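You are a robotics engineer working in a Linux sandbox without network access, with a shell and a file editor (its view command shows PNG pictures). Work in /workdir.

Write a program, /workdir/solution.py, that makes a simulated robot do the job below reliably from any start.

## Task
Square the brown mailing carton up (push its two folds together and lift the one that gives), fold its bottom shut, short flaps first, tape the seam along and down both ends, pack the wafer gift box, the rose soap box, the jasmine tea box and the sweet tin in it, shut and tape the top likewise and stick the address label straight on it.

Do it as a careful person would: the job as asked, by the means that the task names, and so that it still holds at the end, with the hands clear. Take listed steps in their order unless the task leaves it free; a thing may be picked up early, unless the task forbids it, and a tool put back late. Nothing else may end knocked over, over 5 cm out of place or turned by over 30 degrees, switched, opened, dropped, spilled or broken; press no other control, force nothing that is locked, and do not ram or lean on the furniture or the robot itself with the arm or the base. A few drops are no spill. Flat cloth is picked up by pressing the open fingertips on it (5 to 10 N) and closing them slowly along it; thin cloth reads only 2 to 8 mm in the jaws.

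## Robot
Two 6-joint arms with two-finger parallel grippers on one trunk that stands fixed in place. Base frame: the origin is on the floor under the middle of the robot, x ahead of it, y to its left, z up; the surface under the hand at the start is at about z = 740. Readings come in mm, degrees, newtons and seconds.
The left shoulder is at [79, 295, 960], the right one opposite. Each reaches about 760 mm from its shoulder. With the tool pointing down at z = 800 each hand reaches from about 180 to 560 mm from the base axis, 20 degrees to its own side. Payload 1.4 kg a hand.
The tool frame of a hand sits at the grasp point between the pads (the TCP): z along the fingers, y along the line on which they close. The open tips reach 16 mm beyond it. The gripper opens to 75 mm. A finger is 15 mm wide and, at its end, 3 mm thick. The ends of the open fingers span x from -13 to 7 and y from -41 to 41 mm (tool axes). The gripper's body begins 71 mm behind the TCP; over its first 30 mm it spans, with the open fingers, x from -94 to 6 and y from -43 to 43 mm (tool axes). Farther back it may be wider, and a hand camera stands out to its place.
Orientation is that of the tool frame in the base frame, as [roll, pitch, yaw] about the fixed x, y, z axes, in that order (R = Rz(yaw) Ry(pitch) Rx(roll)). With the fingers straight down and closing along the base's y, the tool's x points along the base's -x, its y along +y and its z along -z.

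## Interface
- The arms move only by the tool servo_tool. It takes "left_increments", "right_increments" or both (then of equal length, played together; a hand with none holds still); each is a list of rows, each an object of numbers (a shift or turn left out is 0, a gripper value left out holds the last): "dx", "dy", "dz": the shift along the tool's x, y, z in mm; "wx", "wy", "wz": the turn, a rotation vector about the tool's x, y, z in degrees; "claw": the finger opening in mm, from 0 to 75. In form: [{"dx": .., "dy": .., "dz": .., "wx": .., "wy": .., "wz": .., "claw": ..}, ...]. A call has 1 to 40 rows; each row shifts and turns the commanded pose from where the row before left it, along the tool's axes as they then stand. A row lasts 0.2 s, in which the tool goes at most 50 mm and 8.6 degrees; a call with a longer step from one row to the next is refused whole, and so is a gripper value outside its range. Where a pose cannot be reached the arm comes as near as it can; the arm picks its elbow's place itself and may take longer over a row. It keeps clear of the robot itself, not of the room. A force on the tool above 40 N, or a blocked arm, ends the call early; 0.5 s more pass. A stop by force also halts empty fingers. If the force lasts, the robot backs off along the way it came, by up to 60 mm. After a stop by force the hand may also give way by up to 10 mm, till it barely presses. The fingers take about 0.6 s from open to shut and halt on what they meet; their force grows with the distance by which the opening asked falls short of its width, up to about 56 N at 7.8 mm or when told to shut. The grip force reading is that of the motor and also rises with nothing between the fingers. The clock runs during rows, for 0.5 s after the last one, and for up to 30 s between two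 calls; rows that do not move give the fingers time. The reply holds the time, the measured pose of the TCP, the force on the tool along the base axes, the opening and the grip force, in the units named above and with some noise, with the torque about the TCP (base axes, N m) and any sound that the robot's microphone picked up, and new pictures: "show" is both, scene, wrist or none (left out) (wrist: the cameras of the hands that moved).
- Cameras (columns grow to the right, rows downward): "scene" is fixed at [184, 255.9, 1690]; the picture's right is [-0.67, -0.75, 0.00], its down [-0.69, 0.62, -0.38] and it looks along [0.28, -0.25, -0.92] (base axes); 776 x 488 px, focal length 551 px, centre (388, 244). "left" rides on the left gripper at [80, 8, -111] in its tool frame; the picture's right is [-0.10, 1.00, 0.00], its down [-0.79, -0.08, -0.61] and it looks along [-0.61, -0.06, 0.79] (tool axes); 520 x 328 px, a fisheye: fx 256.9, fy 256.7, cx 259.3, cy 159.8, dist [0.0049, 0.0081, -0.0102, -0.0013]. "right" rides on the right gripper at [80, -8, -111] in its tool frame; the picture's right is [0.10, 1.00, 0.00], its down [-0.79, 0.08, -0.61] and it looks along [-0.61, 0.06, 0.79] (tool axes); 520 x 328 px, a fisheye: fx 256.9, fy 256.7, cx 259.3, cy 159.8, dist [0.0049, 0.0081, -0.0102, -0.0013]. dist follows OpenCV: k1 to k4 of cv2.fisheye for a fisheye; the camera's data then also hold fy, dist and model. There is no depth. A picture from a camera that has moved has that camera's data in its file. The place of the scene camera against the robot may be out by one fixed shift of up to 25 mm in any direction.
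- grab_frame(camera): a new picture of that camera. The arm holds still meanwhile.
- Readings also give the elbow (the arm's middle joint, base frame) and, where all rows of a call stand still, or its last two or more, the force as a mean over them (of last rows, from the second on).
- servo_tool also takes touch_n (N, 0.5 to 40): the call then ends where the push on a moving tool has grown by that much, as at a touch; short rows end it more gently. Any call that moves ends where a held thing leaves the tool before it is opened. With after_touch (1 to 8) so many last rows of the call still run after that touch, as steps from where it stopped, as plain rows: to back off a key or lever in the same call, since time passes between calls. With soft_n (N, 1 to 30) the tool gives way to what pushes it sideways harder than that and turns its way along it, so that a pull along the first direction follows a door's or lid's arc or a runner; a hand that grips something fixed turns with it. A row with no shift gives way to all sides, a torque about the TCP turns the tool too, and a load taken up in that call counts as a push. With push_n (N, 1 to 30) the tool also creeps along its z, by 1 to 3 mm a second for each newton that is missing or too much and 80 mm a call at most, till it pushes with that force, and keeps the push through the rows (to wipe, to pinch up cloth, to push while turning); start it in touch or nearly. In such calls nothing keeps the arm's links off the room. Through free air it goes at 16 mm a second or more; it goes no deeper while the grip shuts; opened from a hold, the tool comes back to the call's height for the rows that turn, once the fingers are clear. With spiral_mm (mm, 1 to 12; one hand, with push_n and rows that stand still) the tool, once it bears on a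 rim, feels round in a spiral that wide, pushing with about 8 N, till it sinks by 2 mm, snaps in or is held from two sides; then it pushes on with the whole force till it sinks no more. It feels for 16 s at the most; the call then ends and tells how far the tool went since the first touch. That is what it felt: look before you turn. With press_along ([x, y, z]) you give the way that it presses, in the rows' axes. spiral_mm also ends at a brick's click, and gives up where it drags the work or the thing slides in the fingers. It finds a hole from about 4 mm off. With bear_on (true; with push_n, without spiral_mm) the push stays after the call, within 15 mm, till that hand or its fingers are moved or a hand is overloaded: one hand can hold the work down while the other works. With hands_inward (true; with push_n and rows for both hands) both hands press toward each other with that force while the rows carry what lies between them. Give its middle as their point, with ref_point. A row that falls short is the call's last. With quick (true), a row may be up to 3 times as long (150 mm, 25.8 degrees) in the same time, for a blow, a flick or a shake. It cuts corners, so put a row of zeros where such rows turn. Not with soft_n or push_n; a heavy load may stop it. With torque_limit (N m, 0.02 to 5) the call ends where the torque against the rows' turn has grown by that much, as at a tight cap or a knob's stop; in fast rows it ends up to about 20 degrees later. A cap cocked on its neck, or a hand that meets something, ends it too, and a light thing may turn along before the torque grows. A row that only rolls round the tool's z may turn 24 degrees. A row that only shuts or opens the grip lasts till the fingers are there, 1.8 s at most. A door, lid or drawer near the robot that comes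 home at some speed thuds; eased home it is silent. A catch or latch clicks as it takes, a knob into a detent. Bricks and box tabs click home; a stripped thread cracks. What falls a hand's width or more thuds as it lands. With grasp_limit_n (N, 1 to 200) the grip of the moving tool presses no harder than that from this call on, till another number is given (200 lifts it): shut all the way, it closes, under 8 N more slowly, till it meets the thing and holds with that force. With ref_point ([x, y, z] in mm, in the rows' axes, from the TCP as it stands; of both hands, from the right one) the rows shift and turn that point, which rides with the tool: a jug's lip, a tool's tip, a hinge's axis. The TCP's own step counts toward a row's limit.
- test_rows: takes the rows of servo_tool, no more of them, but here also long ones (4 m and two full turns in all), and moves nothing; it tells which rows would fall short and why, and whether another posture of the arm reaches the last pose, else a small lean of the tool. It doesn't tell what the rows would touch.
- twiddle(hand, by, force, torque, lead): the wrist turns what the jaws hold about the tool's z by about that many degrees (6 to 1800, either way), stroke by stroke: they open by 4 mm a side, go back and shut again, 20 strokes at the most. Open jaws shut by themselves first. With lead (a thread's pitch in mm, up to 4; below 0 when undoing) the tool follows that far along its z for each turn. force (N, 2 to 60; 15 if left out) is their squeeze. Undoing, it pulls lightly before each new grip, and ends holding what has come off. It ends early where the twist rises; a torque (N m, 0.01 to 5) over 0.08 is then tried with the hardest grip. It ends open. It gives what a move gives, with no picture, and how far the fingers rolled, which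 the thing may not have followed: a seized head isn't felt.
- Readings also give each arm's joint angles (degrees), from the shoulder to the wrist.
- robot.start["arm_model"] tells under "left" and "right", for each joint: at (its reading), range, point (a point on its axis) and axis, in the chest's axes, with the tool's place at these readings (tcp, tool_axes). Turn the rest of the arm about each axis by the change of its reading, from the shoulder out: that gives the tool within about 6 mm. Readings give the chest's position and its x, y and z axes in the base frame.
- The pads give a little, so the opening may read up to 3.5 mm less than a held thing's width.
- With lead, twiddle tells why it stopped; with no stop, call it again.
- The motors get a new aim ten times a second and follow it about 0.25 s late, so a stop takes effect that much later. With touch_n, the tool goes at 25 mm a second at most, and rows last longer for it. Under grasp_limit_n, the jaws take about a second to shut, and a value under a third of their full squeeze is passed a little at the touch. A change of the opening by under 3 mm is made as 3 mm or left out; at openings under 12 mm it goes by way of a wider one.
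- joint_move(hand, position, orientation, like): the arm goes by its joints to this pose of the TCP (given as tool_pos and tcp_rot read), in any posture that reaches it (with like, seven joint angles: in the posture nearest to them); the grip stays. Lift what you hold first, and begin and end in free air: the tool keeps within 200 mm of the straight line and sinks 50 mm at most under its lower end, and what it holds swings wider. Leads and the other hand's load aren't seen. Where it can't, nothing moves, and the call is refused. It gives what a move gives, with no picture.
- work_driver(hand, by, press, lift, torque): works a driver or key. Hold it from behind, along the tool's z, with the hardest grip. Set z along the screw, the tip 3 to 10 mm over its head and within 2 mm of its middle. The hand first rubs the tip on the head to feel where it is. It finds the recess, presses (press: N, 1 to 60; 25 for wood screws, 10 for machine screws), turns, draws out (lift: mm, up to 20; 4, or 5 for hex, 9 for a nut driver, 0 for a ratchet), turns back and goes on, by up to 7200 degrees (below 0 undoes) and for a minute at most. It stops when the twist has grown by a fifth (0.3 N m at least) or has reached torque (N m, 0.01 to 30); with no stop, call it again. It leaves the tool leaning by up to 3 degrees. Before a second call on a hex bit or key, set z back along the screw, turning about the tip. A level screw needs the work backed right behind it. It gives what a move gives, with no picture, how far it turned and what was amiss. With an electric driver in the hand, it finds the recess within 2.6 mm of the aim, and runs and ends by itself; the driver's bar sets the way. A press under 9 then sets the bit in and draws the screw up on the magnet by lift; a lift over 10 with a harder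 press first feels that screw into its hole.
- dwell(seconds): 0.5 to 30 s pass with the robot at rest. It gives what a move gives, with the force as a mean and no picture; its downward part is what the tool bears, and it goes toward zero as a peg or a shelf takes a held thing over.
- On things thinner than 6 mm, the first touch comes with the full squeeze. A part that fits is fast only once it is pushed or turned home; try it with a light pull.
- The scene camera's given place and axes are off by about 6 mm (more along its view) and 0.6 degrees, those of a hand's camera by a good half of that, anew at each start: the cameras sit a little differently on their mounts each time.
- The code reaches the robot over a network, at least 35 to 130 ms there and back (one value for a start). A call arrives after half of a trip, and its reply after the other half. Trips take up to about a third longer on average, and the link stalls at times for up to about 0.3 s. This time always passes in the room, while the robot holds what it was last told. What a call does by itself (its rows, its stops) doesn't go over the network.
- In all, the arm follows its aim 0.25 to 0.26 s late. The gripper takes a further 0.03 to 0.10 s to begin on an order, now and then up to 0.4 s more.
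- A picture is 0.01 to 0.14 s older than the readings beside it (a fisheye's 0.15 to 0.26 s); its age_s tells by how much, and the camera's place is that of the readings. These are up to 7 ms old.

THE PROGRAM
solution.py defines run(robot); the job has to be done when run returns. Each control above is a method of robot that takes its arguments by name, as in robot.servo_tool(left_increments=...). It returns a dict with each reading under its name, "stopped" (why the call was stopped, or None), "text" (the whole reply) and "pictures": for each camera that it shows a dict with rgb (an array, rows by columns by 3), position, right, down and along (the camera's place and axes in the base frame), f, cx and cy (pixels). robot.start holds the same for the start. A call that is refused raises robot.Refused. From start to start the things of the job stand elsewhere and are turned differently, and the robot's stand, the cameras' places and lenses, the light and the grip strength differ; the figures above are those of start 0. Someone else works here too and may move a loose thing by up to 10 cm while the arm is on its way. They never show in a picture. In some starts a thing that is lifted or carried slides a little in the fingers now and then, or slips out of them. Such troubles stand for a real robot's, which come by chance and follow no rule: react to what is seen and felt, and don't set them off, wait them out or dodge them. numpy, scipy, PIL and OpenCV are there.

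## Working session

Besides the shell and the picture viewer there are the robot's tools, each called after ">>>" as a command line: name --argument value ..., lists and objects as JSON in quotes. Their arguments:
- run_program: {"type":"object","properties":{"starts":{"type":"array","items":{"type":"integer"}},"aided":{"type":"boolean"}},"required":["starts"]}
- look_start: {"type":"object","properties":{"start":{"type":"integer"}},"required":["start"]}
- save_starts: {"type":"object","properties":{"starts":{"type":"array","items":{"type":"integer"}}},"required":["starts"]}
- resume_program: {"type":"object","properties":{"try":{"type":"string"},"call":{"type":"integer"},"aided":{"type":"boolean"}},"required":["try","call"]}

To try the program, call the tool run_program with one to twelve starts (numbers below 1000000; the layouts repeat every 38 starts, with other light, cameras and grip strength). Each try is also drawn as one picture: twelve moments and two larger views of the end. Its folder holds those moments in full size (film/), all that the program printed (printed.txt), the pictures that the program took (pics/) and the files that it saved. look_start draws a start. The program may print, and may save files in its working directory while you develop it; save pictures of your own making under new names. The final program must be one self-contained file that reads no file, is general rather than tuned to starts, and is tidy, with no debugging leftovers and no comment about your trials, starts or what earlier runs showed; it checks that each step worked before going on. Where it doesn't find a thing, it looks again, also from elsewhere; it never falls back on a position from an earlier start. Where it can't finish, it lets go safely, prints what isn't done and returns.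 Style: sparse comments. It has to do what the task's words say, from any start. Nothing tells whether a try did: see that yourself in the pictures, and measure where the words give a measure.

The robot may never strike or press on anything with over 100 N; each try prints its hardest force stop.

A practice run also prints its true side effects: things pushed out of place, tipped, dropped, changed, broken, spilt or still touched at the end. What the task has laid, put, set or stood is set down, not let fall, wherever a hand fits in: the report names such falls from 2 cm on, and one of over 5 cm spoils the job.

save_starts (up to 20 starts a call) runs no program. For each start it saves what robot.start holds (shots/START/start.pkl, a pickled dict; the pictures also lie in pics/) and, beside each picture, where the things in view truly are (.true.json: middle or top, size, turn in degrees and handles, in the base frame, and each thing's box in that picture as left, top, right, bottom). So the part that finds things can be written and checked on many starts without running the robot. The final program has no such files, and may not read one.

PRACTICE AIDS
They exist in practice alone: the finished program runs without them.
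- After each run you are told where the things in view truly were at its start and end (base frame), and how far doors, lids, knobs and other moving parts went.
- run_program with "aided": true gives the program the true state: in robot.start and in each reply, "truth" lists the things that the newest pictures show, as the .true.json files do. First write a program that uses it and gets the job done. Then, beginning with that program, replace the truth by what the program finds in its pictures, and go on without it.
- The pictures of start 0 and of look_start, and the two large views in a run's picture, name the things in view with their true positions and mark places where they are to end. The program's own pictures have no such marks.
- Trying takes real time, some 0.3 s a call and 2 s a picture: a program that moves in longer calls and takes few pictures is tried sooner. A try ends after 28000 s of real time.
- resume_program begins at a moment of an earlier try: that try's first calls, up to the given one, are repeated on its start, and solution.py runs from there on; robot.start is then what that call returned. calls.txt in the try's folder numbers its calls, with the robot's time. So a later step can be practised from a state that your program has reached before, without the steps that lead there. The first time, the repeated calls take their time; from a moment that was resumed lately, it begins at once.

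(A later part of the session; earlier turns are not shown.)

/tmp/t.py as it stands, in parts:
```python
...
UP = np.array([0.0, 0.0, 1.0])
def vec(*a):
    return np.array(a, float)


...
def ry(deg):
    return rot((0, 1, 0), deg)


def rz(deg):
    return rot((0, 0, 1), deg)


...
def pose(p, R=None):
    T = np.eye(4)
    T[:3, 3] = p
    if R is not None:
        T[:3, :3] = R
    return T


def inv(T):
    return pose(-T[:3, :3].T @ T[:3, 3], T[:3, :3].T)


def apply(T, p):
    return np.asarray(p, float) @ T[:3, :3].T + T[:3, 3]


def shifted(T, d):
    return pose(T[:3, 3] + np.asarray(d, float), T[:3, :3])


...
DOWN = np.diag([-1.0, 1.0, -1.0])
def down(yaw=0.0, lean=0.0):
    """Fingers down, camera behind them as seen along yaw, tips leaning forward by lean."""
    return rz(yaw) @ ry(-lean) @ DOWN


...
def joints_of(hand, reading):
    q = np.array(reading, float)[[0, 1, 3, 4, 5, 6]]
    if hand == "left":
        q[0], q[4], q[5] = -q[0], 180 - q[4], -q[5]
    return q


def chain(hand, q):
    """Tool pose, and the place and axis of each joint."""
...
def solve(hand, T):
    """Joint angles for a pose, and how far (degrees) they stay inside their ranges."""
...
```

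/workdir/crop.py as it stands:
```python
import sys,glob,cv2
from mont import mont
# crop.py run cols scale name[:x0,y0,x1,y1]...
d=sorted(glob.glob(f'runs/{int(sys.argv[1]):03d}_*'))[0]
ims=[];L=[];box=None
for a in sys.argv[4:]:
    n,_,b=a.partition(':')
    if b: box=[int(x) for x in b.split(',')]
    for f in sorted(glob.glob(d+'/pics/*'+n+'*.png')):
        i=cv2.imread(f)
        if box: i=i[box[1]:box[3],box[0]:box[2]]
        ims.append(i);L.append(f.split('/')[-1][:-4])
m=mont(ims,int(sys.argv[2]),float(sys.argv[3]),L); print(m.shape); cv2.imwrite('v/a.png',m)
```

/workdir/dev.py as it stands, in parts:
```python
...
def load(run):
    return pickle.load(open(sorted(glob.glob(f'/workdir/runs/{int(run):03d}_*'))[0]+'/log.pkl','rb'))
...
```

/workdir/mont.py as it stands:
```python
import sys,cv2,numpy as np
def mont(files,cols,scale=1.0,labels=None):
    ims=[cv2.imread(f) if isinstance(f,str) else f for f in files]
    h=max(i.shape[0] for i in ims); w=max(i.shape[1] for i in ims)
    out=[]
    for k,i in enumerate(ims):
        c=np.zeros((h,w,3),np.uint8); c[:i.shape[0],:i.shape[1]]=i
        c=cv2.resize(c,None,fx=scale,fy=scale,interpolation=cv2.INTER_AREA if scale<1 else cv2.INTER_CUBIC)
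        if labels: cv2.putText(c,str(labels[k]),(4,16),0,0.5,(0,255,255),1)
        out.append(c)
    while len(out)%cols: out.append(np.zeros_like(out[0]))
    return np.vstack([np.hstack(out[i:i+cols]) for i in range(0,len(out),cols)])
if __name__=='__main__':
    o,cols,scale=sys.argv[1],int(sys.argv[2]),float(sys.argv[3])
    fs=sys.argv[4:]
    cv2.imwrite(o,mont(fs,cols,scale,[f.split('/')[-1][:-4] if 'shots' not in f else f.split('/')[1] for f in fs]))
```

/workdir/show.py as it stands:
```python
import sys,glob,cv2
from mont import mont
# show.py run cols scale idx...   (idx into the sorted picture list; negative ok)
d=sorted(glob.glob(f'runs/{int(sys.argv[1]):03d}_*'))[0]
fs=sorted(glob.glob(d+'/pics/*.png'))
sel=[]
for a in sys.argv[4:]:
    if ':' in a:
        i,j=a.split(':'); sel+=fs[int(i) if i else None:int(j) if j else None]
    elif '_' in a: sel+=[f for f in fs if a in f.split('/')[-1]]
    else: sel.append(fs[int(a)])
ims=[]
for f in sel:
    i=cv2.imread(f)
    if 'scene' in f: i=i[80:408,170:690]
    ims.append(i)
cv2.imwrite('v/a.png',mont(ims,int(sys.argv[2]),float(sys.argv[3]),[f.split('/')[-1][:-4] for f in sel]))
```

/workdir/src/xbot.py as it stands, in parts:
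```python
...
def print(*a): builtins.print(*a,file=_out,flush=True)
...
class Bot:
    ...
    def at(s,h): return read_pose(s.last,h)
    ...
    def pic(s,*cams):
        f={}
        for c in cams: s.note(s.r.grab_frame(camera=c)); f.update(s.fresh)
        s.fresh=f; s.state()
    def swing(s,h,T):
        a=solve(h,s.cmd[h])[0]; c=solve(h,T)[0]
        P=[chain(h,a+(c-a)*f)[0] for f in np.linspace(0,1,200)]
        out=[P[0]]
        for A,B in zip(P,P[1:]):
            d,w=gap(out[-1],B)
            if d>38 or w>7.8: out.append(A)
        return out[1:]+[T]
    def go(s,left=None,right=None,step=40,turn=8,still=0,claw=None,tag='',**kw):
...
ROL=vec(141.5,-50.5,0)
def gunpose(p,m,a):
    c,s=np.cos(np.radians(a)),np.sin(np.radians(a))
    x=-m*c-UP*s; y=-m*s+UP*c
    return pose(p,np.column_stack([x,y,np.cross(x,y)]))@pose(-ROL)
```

```bash
cd /workdir && cat runs/013_start35/out.txt; ls runs/013_start35/pics/*.png runs/013_start35/film; python3 mont.py v/a.png 2 0.9 $(ls runs/013_start35/pics/*scene.png | tail -1) $(ls runs/013_start35/film/*.png | tail -1)
```

```text
#9  l t 27.1 [329.9 199.9 949.7] err [-0.1 -0.1 -0.3] [ 0.   0.2 -0.1] F [ 1.5 -0.4  1.7] op 75.0
#9  r t 27.1 [ 410.1 -491.4  801.9] err [-5.2 -0.  -7.1] [-0.2  1.3  0.2] F [-1.   0.7 -4. ] op 21.8
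#10  r t 29.0 [ 411.2 -491.9  772. ] err [-4.1 -0.5  3. ] [-0.5  0.9  0.2] F [-0.8  0.5  2.1] op 21.8
#11  r t 30.9 [ 412.2 -493.7  773.8] err [-3.1 -2.3  4.8] [-0.7  0.9  0.2] F [-0.4  0.3  0. ] op 59.9
    TRUTH bw=178 fbf=0 lbf=0 ltf=0 lw=2 rbf=0 rtf=0 rw=2 [('red tape gun', [428.0, -434.0, 769.0], 57.0, 0)]
#12  r t 32.0 [ 414.6 -490.9  837.5] err [-0.7  0.5 -1.5] [-0.2  0.5  0.3] F [-1.5  0.9 -0.9] op 59.9
#13  r t 38.0 [ 419.1 -486.3  838.5] err [ 1.   0.9 -0.5] [-0.1  0.3  0.5] F [ 1.4 -0.7 -0.6] op 59.9
    TRUTH btf=0 bw=178 fbf=0 lbf=0 ltf=0 lw=2 rbf=0 rw=2 [('red tape gun', [428.0, -434.0, 769.0], 57.0, 0)]
#14  r t 39.9 [ 419.3 -486.3  772.2] err [1.2 0.9 3.2] [-0.3 -0.1  0.5] F [0.3 0.4 0.6] op 59.9
#15  r t 41.7 [ 418.4 -486.   771.6] err [0.3 1.2 2.6] [-0.2  0.1  0.3] F [-0.3  0.3  0.3] op 21.8
    TRUTH bbf=0 btf=0 bw=178 fbf=0 ftf=0 lbf=0 ltf=0 lw=2 [('red tape gun', [429.0, -434.0, 769.0], 58.0, 0)]
#16  r t 43.4 [ 413.  -488.3  856.5] err [ -5.1  -1.1 -12.5] [-0.7  2.3  0.1] F [ 3.7 -1.8 -6. ] op 21.8
#17  r t 49.9 [ 448.  -157.   969.7] err [ -4.7  -1.7 -32.7] [-1.3  6.8  0.3] F [ 1.6  0.1 -4.7] op 21.8
    TRUTH bbf=0 btf=0 bw=178 fbf=0 ftf=0 lbf=0 ltf=0 lw=2 [('red tape gun', [451.0, -197.0, 937.0], -100.0, 76)]
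    TRUTH bbf=0 btf=0 bw=178 fbf=0 ftf=0 lbf=0 ltf=0 lw=2 [('red tape gun', [451.0, -197.0, 937.0], -100.0, 76)]
runs/013_start35/pics/012_right.png
runs/013_start35/pics/012_scene.png
runs/013_start35/pics/015_scene.png
runs/013_start35/pics/017_right.png
runs/013_start35/pics/020_right.png
runs/013_start35/pics/023_right.png
runs/013_start35/pics/023_scene.png
runs/013_start35/pics/024_left.png

runs/013_start35/film:
00_0s.png
01_7s.png
02_14s.png
03_14s.png
04_20s.png
05_25s.png
06_31s.png
07_38s.png
08_43s.png
09_43s.png
10_50s.png
11_50s.png
```

View /workdir/v/a.png

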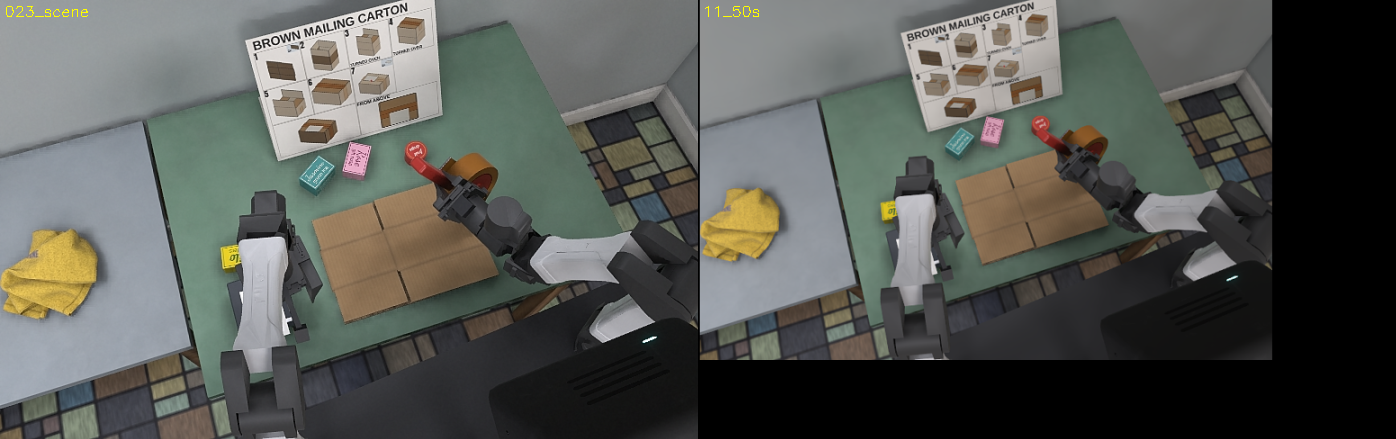

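```bash
cd /workdir && cat >> src/xbot.py <<'E'
KP=vec(80,80,80,10,10,10)
def lean_on(h,T,*loads):
    """loads: (point in base, force that the tool shall exert)"""
    q,_=solve(h,T); _,P,A=chain(h,q)
    tau=sum(np.einsum('ij,ij->i',A,np.cross(np.asarray(p)-P,F)) for p,F in loads)/1000
    return chain(h,q+np.degrees(tau/KP))[0]
E
python3 - <<'E'
from dev import *
for run in (12,13):
  L=load(run)
  for i,r in enumerate(L):
    if r and 't' in r:
        q=joints_of('right',r['right_joint angles']); print(i,q,q-solve('right',r['cmd']['right'])[0],r['right_contact_force'],r['right_torque'])
E
cat > src/x.py <<'E'
grip=pose((-50,-17.3,0),ry(-6)@rz(180)@DOWN)
m=rz(105)[:,0]
def held(p,a,F=(0,0,0)):
    G=gunpose(p,m,a)
    return lean_on('right',G@grip,(apply(G,(15,0,0)),vec(0,0,4.5)),(p,vec(*F)))
def main(b):
    def rep(): 
        G=b.at('right')@inv(grip); print('   roller',apply(G,ROL),'centre',G[:3,3],'axis',G[:3,2]*100,b.last['right_torque'])
    Lp=pose((420,50,768),down(-70,15))
    b.go(left=shifted(Lp,(0,0,40)),right=held((470,-220,800),60),still=2,show='both'); rep()
    b.go(left=lean_on('left',Lp,(Lp[:3,3],vec(0,0,-15))),right=held((470,-220,770),60),step=10,still=2); rep()
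    p=vec(470,-220,765)
    b.go(right=held(p,60,(0,0,-7)),step=10,still=3,show='scene'); rep(); b.pic('left')
    for s in (30,80,130):
        b.go(right=held(p+m*s,60,(0,0,-7)),step=8,show='scene'); rep()
    b.pic('left')
    print([t for n,t in b.T.items() if 'tape' in n])
E
python3 xb.py 13 17
```

```text
0 [32.7 18.7 88.5 72.8 89.6 32.6] [ 0.   0.1 -0.1  0.1 -0.   0. ] [0.4, -0.8, 0.2] [0.04, -0.03, 0.03]
1 [-19.7  19.7 100.7  59.5  89.9 -19.7] [ 0.2 -0.5  0.4 -0.  -0.1  0.2] [-1.1, 0.0, 0.2] [0.01, 0.02, -0.01]
2 [ -9.2  54.2  62.   61.3 104.5 -99.2] [ 0.1 -0.4  0.1  0.2 -0.3  0.4] [-5.8, 0.5, -0.1] [0.02, -0.03, 0.0]
3 [ -21.6   65.9   40.5   77.3   75.9 -106.9] [ 0.2 -1.   1.  -0.8  0.2  0.4] [-2.1, 1.0, -0.7] [-0.01, 0.02, -0.01]
4 [-15.4  56.2  58.3  66.   89.9  64.3] [-0.1  0.8 -0.5  0.2 -0.1 -0.4] [1.5, -0.1, -0.6] [0.0, 0.0, -0.01]
5 [-20.9  27.  102.   51.5  90.2 -27.1] [ 0.3  0.4 -0.2  0.3  0.2  0.1] [1.2, -1.0, 0.0] [0.03, 0.04, 0.01]
6 [-21.   35.7 108.   36.2  90.2 -27.2] [ 0.2 -0.3 -0.4  0.6  0.2 -0. ] [-0.3, -1.1, 1.5] [0.09, -0.1, -0.01]
7 [-21.1  35.7 108.3  36.6  90.1 -27.3] [ 0.1 -0.3 -0.1  1.   0.1 -0.1] [-0.9, 0.2, 1.8] [-0.17, -0.02, 0.04]
8 [-20.9  26.3 100.7  55.5  90.1 -27.2] [ 0.3  1.4  0.9  0.2  0.1 -0. ] [-0.5, -0.9, -4.8] [-0.1, 0.3, -0.02]
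8 [-20.9  26.3 100.7  55.5  90.1 -27.2] [ 0.3  1.4  0.9  0.2  0.1 -0. ] [-0.5, -0.5, -4.2] [-0.1, 0.32, 0.0]
9 [-22.2  39.8  92.8  48.6  90.7 -78.4] [-0.   0.8  0.7 -0.3  0.7 -0.2] [-1.0, 0.7, -4.0] [-0.26, 0.15, -0.04]
10 [-22.2  43.1  94.7  42.9  90.8 -78.4] [-0.  -0.4  0.2  1.   0.8 -0.2] [-0.4, 0.5, 2.3] [-0.21, -0.01, 0.02]
11 [-22.2  43.1  94.3  43.1  91.1 -78.4] [-0.  -0.4 -0.2  1.2  1.1 -0.2] [-0.7, -0.6, 0.4] [0.01, 0.02, -0.02]
12 [-22.   36.5  89.4  54.5  90.3 -78.3] [ 0.2  0.3  0.1  0.1  0.3 -0.1] [-1.5, 0.9, -0.9] [0.0, -0.01, 0.03]
13 [-33.6  34.8  91.8  53.6  90.2  89.9] [ 0.3  0.4 -0.5  0.3  0.2 -0.2] [1.5, -0.3, -0.8] [-0.01, 0.02, 0.01]
14 [-33.6  41.5  97.3  40.9  90.2  89.9] [ 0.3 -0.5 -0.1  0.3  0.2 -0.2] [0.4, -0.3, 0.0] [0.0, 0.06, -0.01]
15 [-33.6  41.6  97.3  41.1  90.2  90. ] [ 0.3 -0.4 -0.1  0.5  0.2 -0.1] [-0.8, 0.5, -0.2] [0.05, 0.02, 0.0]
16 [-33.6  33.5  89.3  58.7  91.9  90.3] [ 0.3  1.4  0.6 -0.4  1.9  0.2] [3.7, -1.8, -6.0] [-0.27, 0.02, -0.02]
17 [ 28.1  -1.1 152.7 -54.5 102.6 -27.9] [-0.4  1.   0.2  5.9 -0.9  2.1] [0.8, 0.5, -3.8] [0.24, -0.01, 0.03]
resume at t 49.9
dry run done
```

>>> resume_program --try "013_start35" --call 17 --aided true

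```text
start 35: the program ran to its end; ended at 64 s after 8 calls; force stops 0; side effects: parcel left is still touched; pc gun is still touched; picture: runs/014_start35/film.png
truly, at the start (base frame, mm): wafer gift box middle [528.0, 251.0, 757.0], turned 78.0 degrees; brown mailing carton inside top [383.0, 0.0, 818.0], turned -94.0 degrees; rose soap box middle [658.0, -63.0, 755.0], turned 145.0 degrees; jasmine tea box middle [656.0, 37.0, 759.0], turned -59.0 degrees; sweet tin middle [623.0, -199.0, 757.0], turned 97.0 degrees; address label middle [377.0, 256.0, 815.0], turned -94.0 degrees; brown mailing carton back bottom flap middle [328.0, -146.0, 751.0], turned to 0.0 degrees (shut 90.0, open 0.0); brown mailing carton back wall middle [416.0, -153.0, 751.0], turned to 178.0 degrees (shut 90.0, open 0.0); brown mailing carton front bottom flap middle [339.0, 3.0, 742.0], turned to 0.0 degrees (shut 90.0, open 0.0); brown mailing carton left bottom flap middle [345.0, 33.0, 748.0], turned to 0.0 degrees (shut 90.0, open 0.0); brown mailing carton left wall middle [430.0, 27.0, 748.0], turned to 2.0 degrees (shut 90.0, open 0.0); label feeder middle [403.0, 254.0, 777.0], turned -94.0 degrees; brown mailing carton back top flap middle [505.0, -160.0, 751.0], turned to 0.0 degrees (shut 90.0, open 0.0); brown mailing carton front top flap middle [516.0, -10.0, 742.0], turned to 0.0 degrees (shut 90.0, open 0.0); brown mailing carton left top flap middle [515.0, 20.0, 748.0], turned to 0.0 degrees (shut 90.0, open 0.0); red tape gun middle [411.0, -414.0, 769.0], turned 6.0 degrees
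truly, at the end (base frame, mm): brown mailing carton middle [428.0, -3.0, 742.0], turned -94.0 degrees; wafer gift box middle [528.0, 251.0, 757.0], turned 78.0 degrees; brown mailing carton inside top [383.0, 0.0, 818.0], turned -94.0 degrees; rose soap box middle [658.0, -63.0, 755.0], turned 145.0 degrees; jasmine tea box middle [656.0, 37.0, 759.0], turned -59.0 degrees; sweet tin middle [623.0, -199.0, 757.0], turned 97.0 degrees; address label middle [377.0, 256.0, 815.0], turned -94.0 degrees; brown mailing carton left wall middle [430.0, 27.0, 748.0], turned to 2.0 degrees (shut 90.0, open 0.0); red tape gun middle [422.0, -91.0, 909.0], turned -105.0 degrees; brown mailing carton left bottom flap middle [346.0, 33.0, 748.0], turned to 0.0 degrees (shut 90.0, open 0.0); brown mailing carton front bottom flap middle [339.0, 3.0, 742.0], turned to 0.0 degrees (shut 90.0, open 0.0); brown mailing carton left top flap middle [515.0, 20.0, 748.0], turned to 0.0 degrees (shut 90.0, open 0.0); brown mailing carton front top flap middle [517.0, -10.0, 742.0], turned to 0.0 degrees (shut 90.0, open 0.0); label feeder middle [403.0, 254.0, 777.0], turned -94.0 degrees; brown mailing carton back wall middle [416.0, -153.0, 751.0], turned to 178.0 degrees (shut 90.0, open 0.0); brown mailing carton back bottom flap middle [328.0, -146.0, 751.0], turned to 0.0 degrees (shut 90.0, open 0.0)
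truly, parts that move: brown mailing carton back bottom flap turns from 90 (shut) to 0 (open) degrees: 0 at the start, 0 to 0 on the way, 0 at the end; brown mailing carton back wall turns from 90 (shut) to 0 (open) degrees: 178 at the start, 178 to 178 on the way, 178 at the end; brown mailing carton front bottom flap turns from 90 (shut) to 0 (open) degrees: 0 at the start, 0 to 0 on the way, 0 at the end; brown mailing carton left bottom flap turns from 90 (shut) to 0 (open) degrees: 0 at the start, 0 to 0 on the way, 0 at the end; brown mailing carton left wall turns from 90 (shut) to 0 (open) degrees: 2 at the start, 2 to 2 on the way, 2 at the end; brown mailing carton back top flap turns from 90 (shut) to 0 (open) degrees: 0 at the start, 0 to 0 on the way, 0 at the end; brown mailing carton front top flap turns from 90 (shut) to 0 (open) degrees: 0 at the start, 0 to 0 on the way, 0 at the end; brown mailing carton left top flap turns from 90 (shut) to 0 (open) degrees: 0 at the start, 0 to 0 on the way, 0 at the end
```

```bash
cd /workdir && cat runs/014_start35/out.txt; python3 crop.py 14 3 1.5 scene:300,110,620,350 left:100,0,420,240
```

```text
#18  l t 52.8 [420.1  52.6 808.2] err [0.1 2.6 0.2] [ 0.3 -0.2  0.4] F [-2.7  2.4  0.4] op 75.0
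#18  r t 52.8 [ 454.3 -155.1  985.4] err [ -5.7  -1.9 -36. ] [-1.6  6.8  0.4] F [-0.7 -1.1 -4.5] op 21.8
    TRUTH bbf=0 bw=178 fbf=0 ftf=0 lbf=0 ltf=0 lw=2 [('c', [428.0, -3.0, 742.0], -94.0, 0), ('red tape gun', [457.0, -195.0, 953.0], -100.0, 78)]
   roller [ 473.1 -218.   802.5] centre [ 465.  -193.4  950.4] axis [-96.5 -26.1  -0.9] [0.23, -0.02, 0.04]
#19  l t 55.7 [405.2  61.9 766.3] err [ 17.6 -10.7  38.4] [-1.8 -3.9  0.2] F [-2.5 -0.2 16.1] op 74.8
#19  r t 55.7 [ 455.5 -154.8  959.2] err [ -5.2  -2.  -30.7] [-1.4  6.4  0.2] F [-0.2 -0.7 -2.9] op 21.8
   roller [ 474.9 -217.4  776.2] centre [ 466.2 -193.   924.2] axis [-96.6 -25.7  -1.5] [0.23, 0.03, -0.01]
#20  r t 58.3 [ 451.1 -156.7  940.6] err [ 4.4  0.  12.6] [ 0.3 -1.8 -0.3] F [-0.7 -0.1  3.6] op 21.8
    TRUTH btf=0 bw=178 fbf=0 ftf=0 lbf=0 ltf=0 lw=2 [('c', [428.0, -3.0, 742.0], -94.0, 0), ('red tape gun', [453.0, -197.0, 910.0], -103.0, 76)]
   roller [ 461.6 -221.5  757.7] centre [ 460.  -195.4  905.6] axis [-96.6 -25.5   3.5] [-0.25, 0.31, -0.08]
    TRUTH btf=0 bw=178 fbf=0 ftf=0 lbf=0 ltf=0 lw=2 [('c', [428.0, -3.0, 742.0], -94.0, 0), ('red tape gun', [453.0, -197.0, 910.0], -103.0, 76)]
#22  r t 59.9 [ 443.1 -132.3  938.5] err [ 3.4 -4.4  8.8] [-1.1 -1.3 -0.4] F [-2.5 -1.   4.6] op 21.8
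    TRUTH btf=0 bw=178 fbf=0 ftf=0 lbf=0 ltf=0 lw=2 [('c', [428.0, -3.0, 742.0], -94.0, 0), ('red tape gun', [445.0, -174.0, 909.0], -103.0, 76)]
   roller [ 453.3 -201.9  757.3] centre [ 451.9 -171.9  904.5] axis [-96.7 -25.2   4.2] [-0.36, 0.31, -0.03]
#23  r t 62.0 [431.  -85.  936.9] err [ 3.1 -5.3  4.7] [-2.1 -0.4 -0.4] F [ 0.2 -0.4  1.9] op 21.8
    TRUTH btf=0 bw=178 fbf=0 ftf=0 lbf=0 ltf=0 lw=2 [('c', [428.0, -3.0, 742.0], -94.0, 0), ('red tape gun', [433.0, -127.0, 908.0], -102.0, 76)]
   roller [ 440.9 -158.   757.1] centre [ 439.8 -125.2  903.7] axis [-96.6 -25.2   4.9] [-0.2, 0.06, 0.0]
#24  r t 64.1 [420.8 -47.8 938.1] err [  4.9 -16.7   4.1] [-1.4 -0.5 -3.6] F [-0.5 -6.3  0.5] op 21.8
    TRUTH bbf=0 bw=178 fbf=0 ftf=0 lbf=0 ltf=0 lw=2 [('c', [428.0, -3.0, 742.0], -94.0, 0), ('red tape gun', [422.0, -91.0, 909.0], -105.0, 77)]
   roller [ 429.  -119.2  757.5] centre [427.8 -88.1 904.5] axis [-97.9 -20.    3.4] [0.01, 0.01, 0.06]
    TRUTH bbf=0 bw=178 fbf=0 ftf=0 lbf=0 ltf=0 lw=2 [('c', [428.0, -3.0, 742.0], -94.0, 0), ('red tape gun', [422.0, -91.0, 909.0], -105.0, 77)]
[{'name': 'red tape gun', 'centre': [422.0, -91.0, 909.0], 'size': [307.0, 125.0, 58.0], 'yaw': -105.0, 'tilt': 77, 'foot_top_z': [745.0, 1073.0], 'handles': [[433.0, -23.0, 974.0]]}]
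(1080, 1440, 3)
```

View /workdir/v/a.png

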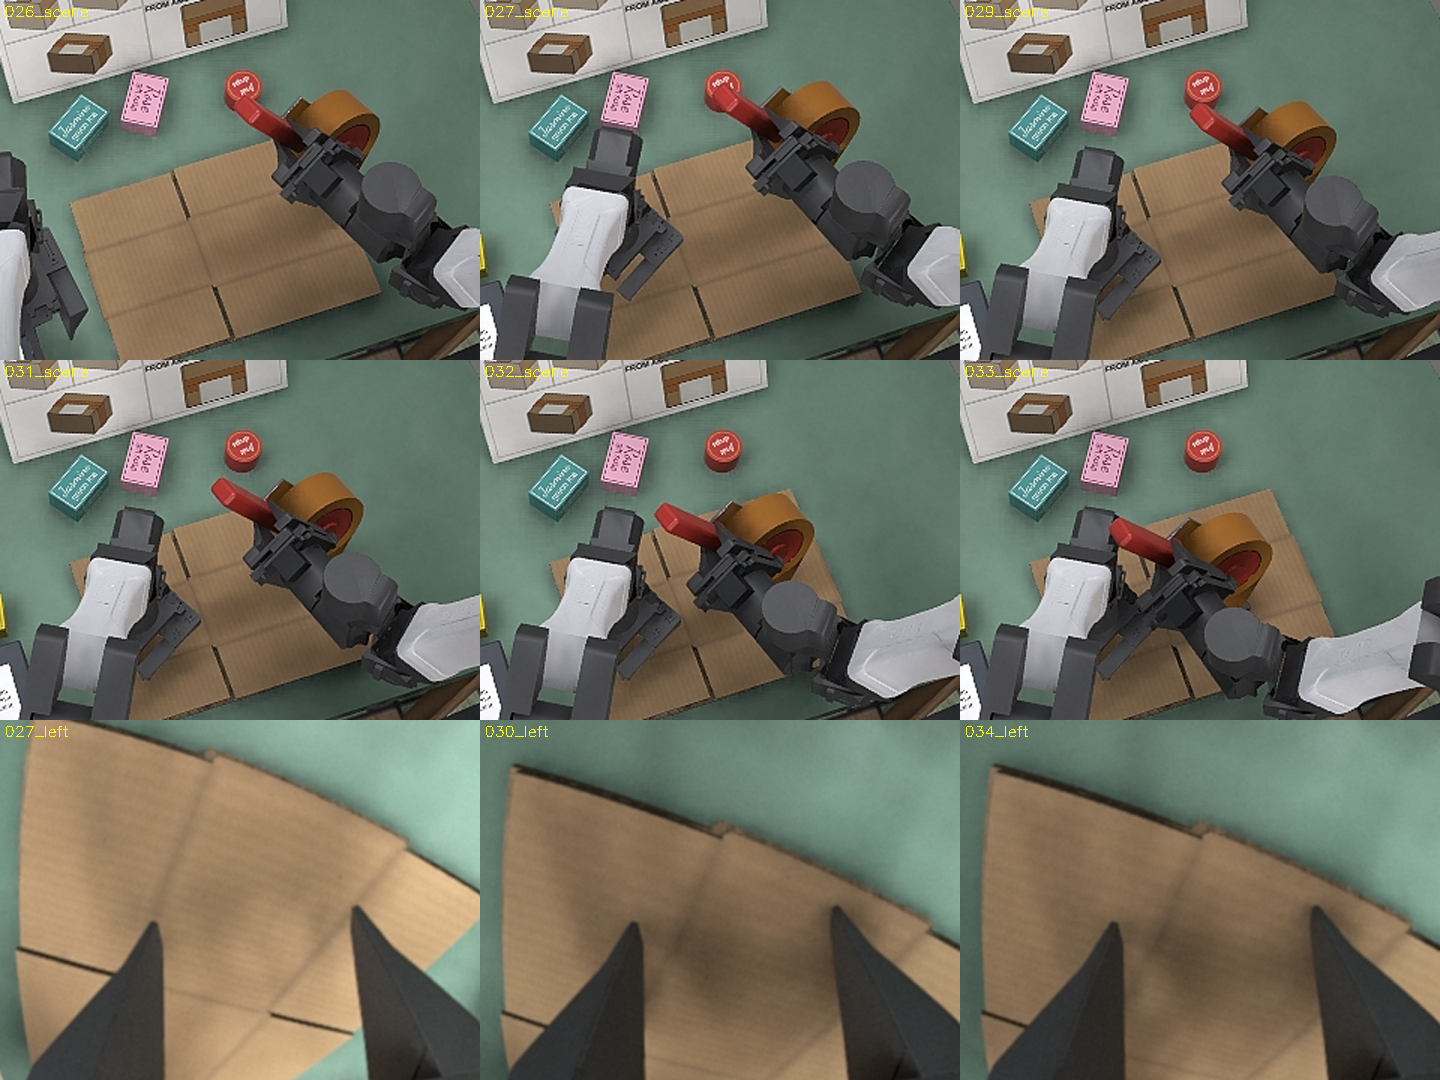

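```bash
cd /workdir && cat > src/x.py <<'E'
grip=pose((-50,-17.3,0),ry(7)@rz(180)@DOWN)
m=rz(105)[:,0]
def held(p,a,F=(0,0,0)):
    G=gunpose(p,m,a)
    return lean_on('right',G@grip,(apply(G,(15,0,0)),vec(0,0,4.5)),(p,vec(*F)))
def main(b):
    def rep(): 
        G=b.at('right')@inv(grip); print('   roller',apply(G,ROL),'centre',G[:3,3],'axis',G[:3,2]*100,b.last['right_torque'])
    Lp=pose((450,70,766),down(-90,35))
    b.go(left=shifted(Lp,(0,0,60)),right=held((470,-220,800),60),still=2,show='both'); rep()
    b.go(left=lean_on('left',Lp,(Lp[:3,3],vec(0,0,-12))),right=held((470,-220,770),60),step=10,still=2); rep()
    p=vec(470,-220,762)
    b.go(right=held(p,60,(0,0,-12)),step=10,still=5,show='scene'); rep(); b.pic('left')
    for s in (30,60,100):
        b.go(right=held(p+m*s,60,(0,0,-12)),step=8,show='scene'); rep()
    b.pic('left')
    print([t for n,t in b.T.items() if 'tape' in n])
E
python3 xb.py 13 17
```

```text
resume at t 49.9
!! unreachable right 12 15 (array([ 26.4,   8.5, 156.3, -89.1,  97.6, -32.8]), np.float64(-1.1039711553139426)) #18  l
!! unreachable right 11 14 (array([  26.4,   18.8,  157.3, -100.3,   97.6,  -32.8]), np.float64(-12.342173840729146)) #19  l
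!! unreachable right 0 18 (array([  26.4,   18.8,  157.3, -100.3,   97.6,  -32.8]), np.float64(-12.342173840729146)) #20  r
dry run done
```

>>> resume_program --try "013_start35" --call 17 --aided true

```text
start 35: the program ran to its end; ended at 64 s after 8 calls; force stops 0; side effects: pc gun is still touched; picture: runs/015_start35/film.png
truly, at the start (base frame, mm): wafer gift box middle [528.0, 251.0, 757.0], turned 78.0 degrees; brown mailing carton inside top [383.0, 0.0, 818.0], turned -94.0 degrees; rose soap box middle [658.0, -63.0, 755.0], turned 145.0 degrees; jasmine tea box middle [656.0, 37.0, 759.0], turned -59.0 degrees; sweet tin middle [623.0, -199.0, 757.0], turned 97.0 degrees; address label middle [377.0, 256.0, 815.0], turned -94.0 degrees; brown mailing carton back bottom flap middle [328.0, -146.0, 751.0], turned to 0.0 degrees (shut 90.0, open 0.0); brown mailing carton back wall middle [416.0, -153.0, 751.0], turned to 178.0 degrees (shut 90.0, open 0.0); brown mailing carton front bottom flap middle [339.0, 3.0, 742.0], turned to 0.0 degrees (shut 90.0, open 0.0); brown mailing carton left bottom flap middle [345.0, 33.0, 748.0], turned to 0.0 degrees (shut 90.0, open 0.0); brown mailing carton left wall middle [430.0, 27.0, 748.0], turned to 2.0 degrees (shut 90.0, open 0.0); label feeder middle [403.0, 254.0, 777.0], turned -94.0 degrees; brown mailing carton back top flap middle [505.0, -160.0, 751.0], turned to 0.0 degrees (shut 90.0, open 0.0); brown mailing carton front top flap middle [516.0, -10.0, 742.0], turned to 0.0 degrees (shut 90.0, open 0.0); brown mailing carton left top flap middle [515.0, 20.0, 748.0], turned to 0.0 degrees (shut 90.0, open 0.0); red tape gun middle [411.0, -414.0, 769.0],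 turned 6.0 degrees
truly, at the end (base frame, mm): brown mailing carton middle [428.0, -4.0, 745.0], turned -94.0 degrees; wafer gift box middle [528.0, 251.0, 757.0], turned 78.0 degrees; brown mailing carton inside top [383.0, -3.0, 822.0], turned -94.0 degrees; rose soap box middle [658.0, -63.0, 755.0], turned 145.0 degrees; jasmine tea box middle [656.0, 37.0, 759.0], turned -59.0 degrees; sweet tin middle [623.0, -199.0, 757.0], turned 97.0 degrees; address label middle [377.0, 256.0, 815.0], turned -94.0 degrees; red tape gun middle [432.0, -114.0, 908.0], turned -89.0 degrees; brown mailing carton left wall middle [430.0, 26.0, 753.0], turned to 2.0 degrees (shut 90.0, open 0.0); brown mailing carton left top flap middle [515.0, 20.0, 753.0], turned to 0.0 degrees (shut 90.0, open 0.0); brown mailing carton left bottom flap middle [345.0, 33.0, 753.0], turned to 0.0 degrees (shut 90.0, open 0.0); brown mailing carton front top flap middle [516.0, -10.0, 745.0], turned to -0.0 degrees (shut 90.0, open 0.0); brown mailing carton front bottom flap middle [339.0, 3.0, 745.0], turned to -0.0 degrees (shut 90.0, open 0.0); label feeder middle [403.0, 254.0, 777.0], turned -94.0 degrees; brown mailing carton back wall middle [416.0, -153.0, 749.0], turned to 178.0 degrees (shut 90.0, open 0.0); brown mailing carton back top flap middle [505.0, -160.0, 749.0], turned to 0.0 degrees (shut 90.0, open 0.0)
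truly, parts that move: brown mailing carton back bottom flap turns from 90 (shut) to 0 (open) degrees: 0 at the start, 0 to 0 on the way, 0 at the end; brown mailing carton back wall turns from 90 (shut) to 0 (open) degrees: 178 at the start, 178 to 178 on the way, 178 at the end; brown mailing carton front bottom flap turns from 90 (shut) to 0 (open) degrees: 0 at the start, 0 to 0 on the way, -0 at the end; brown mailing carton left bottom flap turns from 90 (shut) to 0 (open) degrees: 0 at the start, 0 to 0 on the way, 0 at the end; brown mailing carton left wall turns from 90 (shut) to 0 (open) degrees: 2 at the start, 2 to 2 on the way, 2 at the end; brown mailing carton back top flap turns from 90 (shut) to 0 (open) degrees: 0 at the start, 0 to 0 on the way, 0 at the end; brown mailing carton front top flap turns from 90 (shut) to 0 (open) degrees: 0 at the start, 0 to 0 on the way, -0 at the end; brown mailing carton left top flap turns from 90 (shut) to 0 (open) degrees: 0 at the start, 0 to 0 on the way, 0 at the end
```

```bash
cd /workdir && sed 's/TRUTH.*red tape gun//' runs/015_start35/out.txt; python3 crop.py 15 4 1.1 scene:300,110,620,350 left:100,0,420,240
```

```text
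!! unreachable right 12 15 (array([ 26.4,   8.5, 156.3, -89.1,  97.6, -32.8]), np.float64(-1.1039711553139426))
#18  l t 53.4 [451.3  71.1 827.4] err [1.3 1.1 1.4] [ 0.1 -0.2  0.3] F [-3.5  1.4  0.3] op 75.0
#18  r t 53.4 [ 453.9 -155.1  988.3] err [ -1.3  -0.6 -34.9] [-1.6  7.9  0.1] F [ 0.   0.2 -3.6] op 21.8
    ', [467.0, -191.0, 954.0], -77.0, 89)]
   roller [ 471.4 -218.5  805.4] centre [ 464.3 -193.5  953.4] axis [-96.6 -25.9  -0.3] [0.21, 0.06, 0.01]
!! unreachable right 11 14 (array([  26.4,   18.8,  157.3, -100.3,   97.6,  -32.8]), np.float64(-12.342173840729146))
  TEXT None ['right hand out of reach, approached as far as the arm can: row 2 (row 2: joint 4 at its end (1 is at the shoulder); short by 5.0 mm and 0.0 degrees)']
#19  l t 54.5 [445.4  73.6 811.9] err [ 0.2 -0.1  0.3] [ 0.   0.  -0.2] F [ 2.2 -0.7  0.6] op 75.0
#19  r t 54.5 [ 454.2 -155.1  986.6] err [-1.4 -0.8 -4.9] [-1.5  7.8  0.1] F [-0.8  0.4 -2.3] op 21.8
   roller [ 471.7 -218.5  803.7] centre [ 464.6 -193.5  951.7] axis [-96.6 -25.9  -0.3] [0.21, 0.08, 0.02]
!! unreachable right 0 18 (array([  26.4,   18.8,  157.3, -100.3,   97.6,  -32.8]), np.float64(-12.342173840729188))
#20  r t 58.5 [ 444.2 -161.2  939.7] err [ 6.4  0.  57.3] [ 0.6 -4.7 -0.2] F [-1.7  0.   5.6] op 21.8
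    ', [452.0, -198.0, 908.0], -91.0, 81)]
   roller [ 433.9 -229.4  758. ] centre [ 448.9 -200.6  904.7] axis [-95.9 -24.3  14.6] [-0.26, 0.17, -0.09]
    ', [452.0, -198.0, 908.0], -91.0, 81)]
#22  r t 60.2 [ 439.1 -138.9  937.7] err [ 7.  -5.5 51.3] [-0.5 -3.7 -0.9] F [ 0.3 -1.7  2.3] op 21.8
    ', [448.0, -180.0, 907.0], -91.0, 81)]
   roller [ 429.  -213.2  758.4] centre [ 443.5 -179.5  904.1] axis [-96.3 -22.6  14.8] [-0.47, 0.0, 0.04]
#23  r t 61.7 [ 432.1 -111.3  936.5] err [ 5.8 -6.1 46.1] [-1.3 -2.7 -0.8] F [ 0.4 -1.5  2.1] op 21.8
    ', [441.0, -153.0, 907.0], -90.0, 81)]
   roller [ 423.1 -190.2  759.1] centre [ 436.7 -152.8  904. ] axis [-96.3 -22.4  14.8] [-0.4, -0.06, 0.02]
#24  r t 63.3 [422.5 -72.7 936.9] err [ 4.4 -5.6 41.7] [-1.6 -1.8 -0.8] F [-0.3 -2.4  3.9] op 21.8
    ', [432.0, -114.0, 908.0], -89.0, 81)]
   roller [ 415.8 -153.6  760.3] centre [ 427.6 -114.5  904.9] axis [-96.5 -22.3  13.9] [-0.49, 0.1, -0.04]
    ', [432.0, -114.0, 908.0], -89.0, 81)]
[{'name': 'red tape gun', 'centre': [432.0, -114.0, 908.0], 'size': [307.0, 125.0, 58.0], 'yaw': -89.0, 'tilt': 81, 'foot_top_z': [744.0, 1071.0], 'handles': [[427.0, -46.0, 973.0]]}]
(792, 1408, 3)
```

View /workdir/v/a.png

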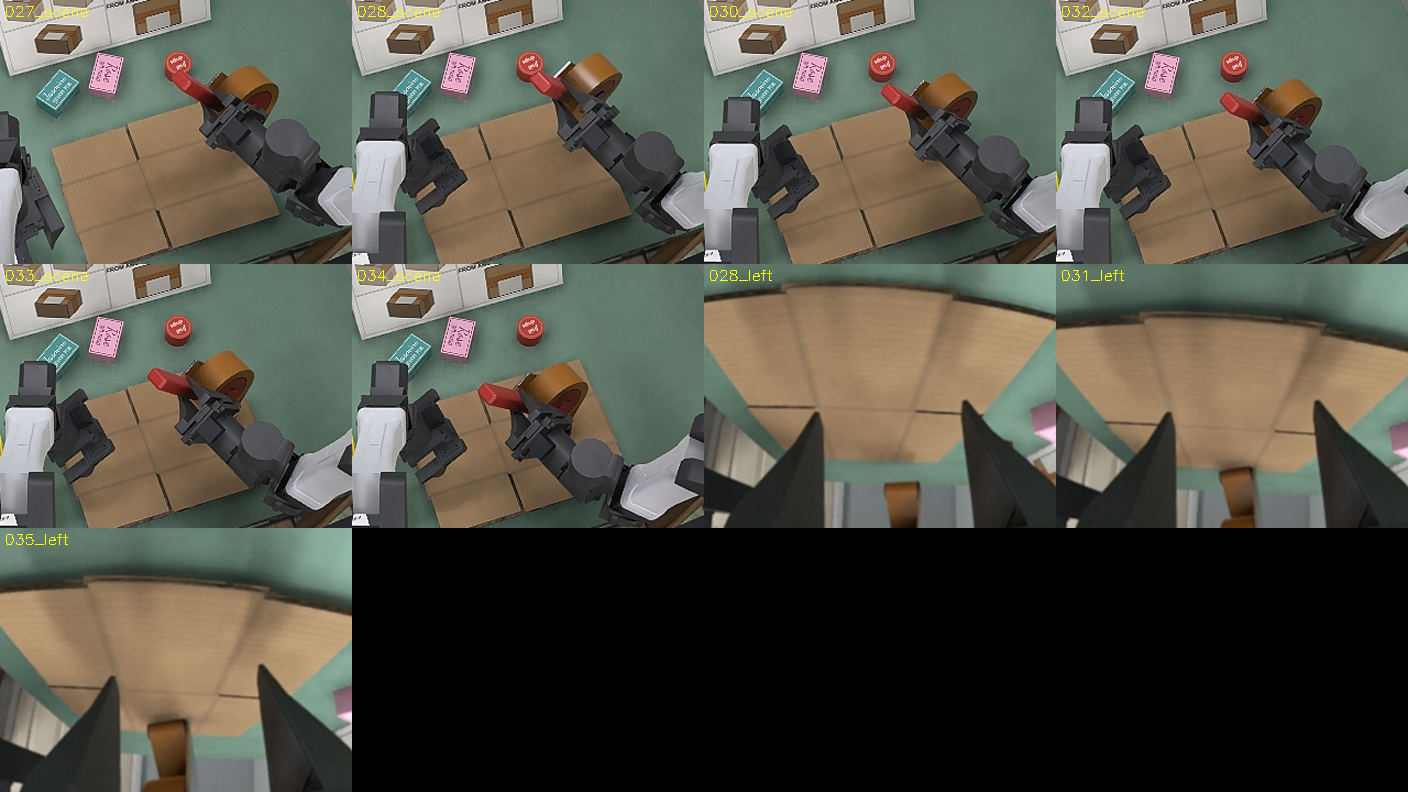

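```bash
cd /workdir && cat > src/x.py <<'E'
grip=pose((-50,-17.3,0),ry(7)@rz(180)@DOWN)
m=rz(100)[:,0]
def held(p,a,F=(0,0,0)):
    G=gunpose(p,m,a)
    return lean_on('right',G@grip,(apply(G,(15,0,0)),vec(0,0,4.5)),(p,vec(*F)))
def main(b):
    def rep(): 
        G=b.at('right')@inv(grip); print('   roller',apply(G,ROL),'centre',G[:3,3],'axis',G[:3,2]*100,b.last['right_torque'])
    Lp=pose((500,60,763),down(-85,48))
    p=vec(505,-215,760)
    b.go(left=shifted(Lp,(0,0,60)),right=held(p+UP*50,80),still=2); rep()
    b.go(left=lean_on('left',Lp,(Lp[:3,3],vec(0,0,-8))),right=held(p,80),step=10,still=2); rep()
    b.go(right=held(p,80,(0,0,-10)),step=10,still=5,show='scene'); rep(); b.pic('left')
    b.go(right=held(p+m*50,80,(0,0,-10)),step=8,show='scene'); rep()
    b.go(right=held(p+m*50,80),step=15); rep()
    b.go(right=held(p+m*50+UP*50,80),step=15,show='scene'); rep(); b.pic('left')
    b.go(right=[held(p+m*20+UP*30,122),held(p+m*20,122)],step=15); rep()
    b.go(right=held(p+m*20,122,(0,0,-8)),step=15,still=3,show='scene'); rep(); b.pic('left')
    b.go(right=held(p+m*80,110,(0,0,-8)),step=10,show='scene'); rep()
    b.go(right=held(p+m*80+UP*50,80),step=15,show='scene'); rep(); b.pic('left')
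    print([t for n,t in b.T.items() if 'tape' in n])
E
python3 xb.py 13 17
```

```text
resume at t 49.9
!! unreachable right 11 14 (array([ 12.2,  20.8, 149.7, -96.1,  90.9, -11.1]), np.float64(-8.139322065567825)) #19  l
!! unreachable right 0 16 (array([ 12.2,  20.8, 149.7, -96.1,  90.9, -11.1]), np.float64(-8.139322065567825)) #20  r
!! unreachable right 7 8 (array([ 22.2,  21.6, 148.2, -95.3, 100.7, -12.3]), np.float64(-7.275534671619681)) #23  r
!! unreachable right 0 5 (array([ 22.2,  21.6, 148.2, -95.3, 100.7, -12.3]), np.float64(-7.275534671619681)) #24  r
!! unreachable right 15 16 (array([ -12.2,   37.7,  143.5, -105.4,   71.8,   35.3]), np.float64(-17.360261865938483)) #26  r
!! unreachable right 0 8 (array([ -12.2,   37.7,  143.5, -105.4,   71.8,   35.3]), np.float64(-17.360261865938483)) #27  r
!! unreachable right 0 11 (array([-12.2,  40. , 144.7, -97.2,  70.9,  28.3]), np.float64(-9.223706903995577)) #29  r
!! unreachable right 0 14 (array([  6.3,  31.3, 151.2, -92.8,  88.2,  15.7]), np.float64(-4.8011840346727155)) #30  r
dry run done
```

```bash
cd /workdir
cat > src/x.py <<'E'
G=pose((500,-383,769),rz(11))
C=pose((418,23,740),rz(-14))
grip=pose((-50,-17.3,0),rz(180)@DOWN)
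def carry(G,grip,F=(0,0,0)): return lean_on('right',G@grip,(apply(G,(15,0,0)),vec(0,0,4.5)),(apply(G,ROL),vec(*F)))
def main(b):
    b.go(right=b.cmd['right']@pose((0,0,-70)),left=shifted(b.cmd['left'],(-50,0,100)),claw=60)
    g0=pose((-55,-17.3,0),DOWN)
    b.go(right=b.swing('right',shifted(G@g0,(0,0,150))))
    b.go(right=G@g0,still=2); b.go(right=G@g0,claw=0,still=3)
    G2=shifted(G@pose((35,7.5,0),rz(65))@pose((-35,-7.5,0)),(-50,20,0))
    b.go(right=[carry(shifted(G,(0,0,25)),g0),carry(shifted(G2,(0,0,25)),g0),carry(G2,g0),G2@g0],step=15,still=1)
    b.go(right=G2@g0,claw=60,still=2)
    b.go(right=shifted(G2@g0,(0,0,70)))
    H=G2@grip
    b.go(right=b.swing('right',shifted(H,(0,0,70))))
    b.go(right=H,step=20,still=2)
    b.go(right=H,claw=0,still=3)
    Lp=C@pose((-10,-103,222),down(0,20))
    b.go(left=b.swing('left',pose((330,150,1050),down(-14,30))))
    b.go(left=pose(Lp[:3,3]+(-10,0,70),down(-14,30)),right=carry(shifted(G2,(0,0,96)),grip),still=2,show='both')
    b.go(left=Lp,step=20,still=2)
    b.go(left=Lp,claw=0,still=3,show='both')
E
python3 xb.py 11 37
```

```text
resume at t 65.2
dry run done
```

>>> resume_program --try "011_start0" --call 37 --aided true

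```text
start 0: the program ran to its end; ended at 95 s after 14 calls; force stops 1, the hardest at 40 N; side effects: parcel front bottom is still touched; pc gun is still touched; picture: runs/016_start0/film.png
truly, at the start (base frame, mm): wafer gift box middle [612.0, 263.0, 757.0], turned 159.0 degrees; brown mailing carton inside top [342.0, 15.0, 818.0], turned -107.0 degrees; rose soap box middle [601.0, -78.0, 755.0], turned -165.0 degrees; jasmine tea box middle [581.0, 135.0, 759.0], turned 31.0 degrees; sweet tin middle [616.0, 22.0, 757.0], turned 54.0 degrees; address label middle [376.0, 350.0, 815.0], turned -86.0 degrees; brown mailing carton back wall middle [340.0, -141.0, 751.0], turned to 178.0 degrees (shut 90.0, open 0.0); brown mailing carton back bottom flap middle [255.0, -115.0, 751.0], turned to 0.0 degrees (shut 90.0, open 0.0); label feeder middle [402.0, 352.0, 777.0], turned -86.0 degrees; brown mailing carton back top flap middle [425.0, -167.0, 751.0], turned to 0.0 degrees (shut 90.0, open 0.0); brown mailing carton front bottom flap middle [300.0, 28.0, 742.0], turned to 0.0 degrees (shut 90.0, open 0.0); brown mailing carton left wall middle [394.0, 31.0, 748.0], turned to 2.0 degrees (shut 90.0, open 0.0); brown mailing carton left bottom flap middle [312.0, 56.0, 748.0], turned to 0.0 degrees (shut 90.0, open 0.0); brown mailing carton front top flap middle [470.0, -24.0, 742.0], turned to 0.0 degrees (shut 90.0, open 0.0); brown mailing carton left top flap middle [475.0, 6.0, 748.0], turned to 0.0 degrees (shut 90.0, open 0.0); red tape gun middle [500.0, -383.0, 769.0], turned 11.0 degrees
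truly, at the end (base frame, mm): brown mailing carton middle [227.0, -248.0, 811.0], turned -8.0 degrees; wafer gift box middle [612.0, 263.0, 757.0], turned 159.0 degrees; rose soap box middle [601.0, -78.0, 755.0], turned -165.0 degrees; jasmine tea box middle [608.0, 164.0, 759.0], turned 8.0 degrees; sweet tin middle [616.0, 22.0, 757.0], turned 54.0 degrees; address label middle [376.0, 350.0, 815.0], turned -86.0 degrees; red tape gun middle [487.0, -388.0, 858.0], turned 75.0 degrees; brown mailing carton back top flap middle [377.0, -179.0, 875.0], turned to 0.5 degrees (shut 90.0, open 0.0); brown mailing carton back bottom flap middle [356.0, -356.0, 879.0], turned to -6.4 degrees (shut 90.0, open 0.0); brown mailing carton right bottom flap middle [363.0, -353.0, 772.0], turned to 1.2 degrees (shut 90.0, open 0.0); brown mailing carton left top flap middle [230.0, -163.0, 914.0], turned to 1.2 degrees (shut 90.0, open 0.0); brown mailing carton back wall middle [365.0, -267.0, 875.0], turned to 114.1 degrees (shut 90.0, open 0.0); brown mailing carton right top flap middle [386.0, -184.0, 772.0], turned to 1.1 degrees (shut 90.0, open 0.0); brown mailing carton right wall middle [375.0, -269.0, 772.0], turned to 65.9 degrees (shut 90.0, open 0.0); brown mailing carton front top flap middle [240.0, -160.0, 812.0], turned to 1.3 degrees (shut 90.0, open 0.0); brown mailing carton left wall middle [218.0, -247.0, 915.0], turned to 65.9 degrees (shut 90.0, open 0.0)
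truly, parts that move: brown mailing carton back wall turns from 90 (shut) to 0 (open) degrees: 178 at the start, 84.7 to 178 on the way, 114.1 at the end; brown mailing carton back bottom flap turns from 90 (shut) to 0 (open) degrees: 0 at the start, -21.4 to 1.4 on the way, -6.4 at the end; brown mailing carton back top flap turns from 90 (shut) to 0 (open) degrees: 0 at the start, 0 to 0.5 on the way, 0.5 at the end; brown mailing carton front bottom flap turns from 90 (shut) to 0 (open) degrees: 0 at the start, 0 to 1.1 on the way, 1.1 at the end; brown mailing carton left wall turns from 90 (shut) to 0 (open) degrees: 2 at the start, 2 to 95.3 on the way, 65.9 at the end; brown mailing carton left bottom flap turns from 90 (shut) to 0 (open) degrees: 0 at the start, 0 to 0.1 on the way, 0.1 at the end; brown mailing carton front top flap turns from 90 (shut) to 0 (open) degrees: 0 at the start, 0 to 1.3 on the way, 1.3 at the end; brown mailing carton left top flap turns from 90 (shut) to 0 (open) degrees: 0 at the start, 0 to 1.4 on the way, 1.2 at the end
```

```bash
cd /workdir && tail -8 runs/016_start0/out.txt; python3 show.py 16 3 0.8 -5:
```

```text
#49  l t 91.7 [ 378.5  -74.7 1034.6] err [ 5.1 -0.2  2.6] [-0.4  0.7 -0.1] F [-1.5  2.  -1.8] op 59.4
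#49  r t 91.7 [ 488.8 -440.2  858.2] err [ -2.1  -9.3 -21.6] [-2.2  1.2 -0.1] F [-2.1  0.9 -5.2] op 21.8
    TRUTH bbf=-6 btf=0 bw=114 ftf=1 ltf=1 lw=66 rbf=1 rtf=1 rw=66 [('c', [227.0, -248.0, 811.0], -8.0, 42), ('red tape gun', [487.0, -388.0, 858.0], 75.0, 2)]
  TEXT None ['stops so far: 1, the hardest at 40 N']
#50  l t 93.5 [385.1 -74.8 966.7] err [ 1.7 -0.3  4.7] [-0.1  0.3  0.1] F [-0.9  0.9  0. ] op 59.4
  TEXT None ['stops so far: 1, the hardest at 40 N']
#51  l t 95.3 [385.2 -75.5 961.5] err [ 1.8 -1.  -0.5] [0.2 0.6 0. ] F [-0.  -0.3  0. ] op 0.0
    TRUTH bbf=-6 btf=0 bw=114 ftf=1 ltf=1 lw=65 rbf=1 rtf=1 rw=65 [('c', [227.0, -248.0, 811.0], -8.0, 42), ('red tape gun', [487.0, -388.0, 858.0], 75.0, 2)]
```

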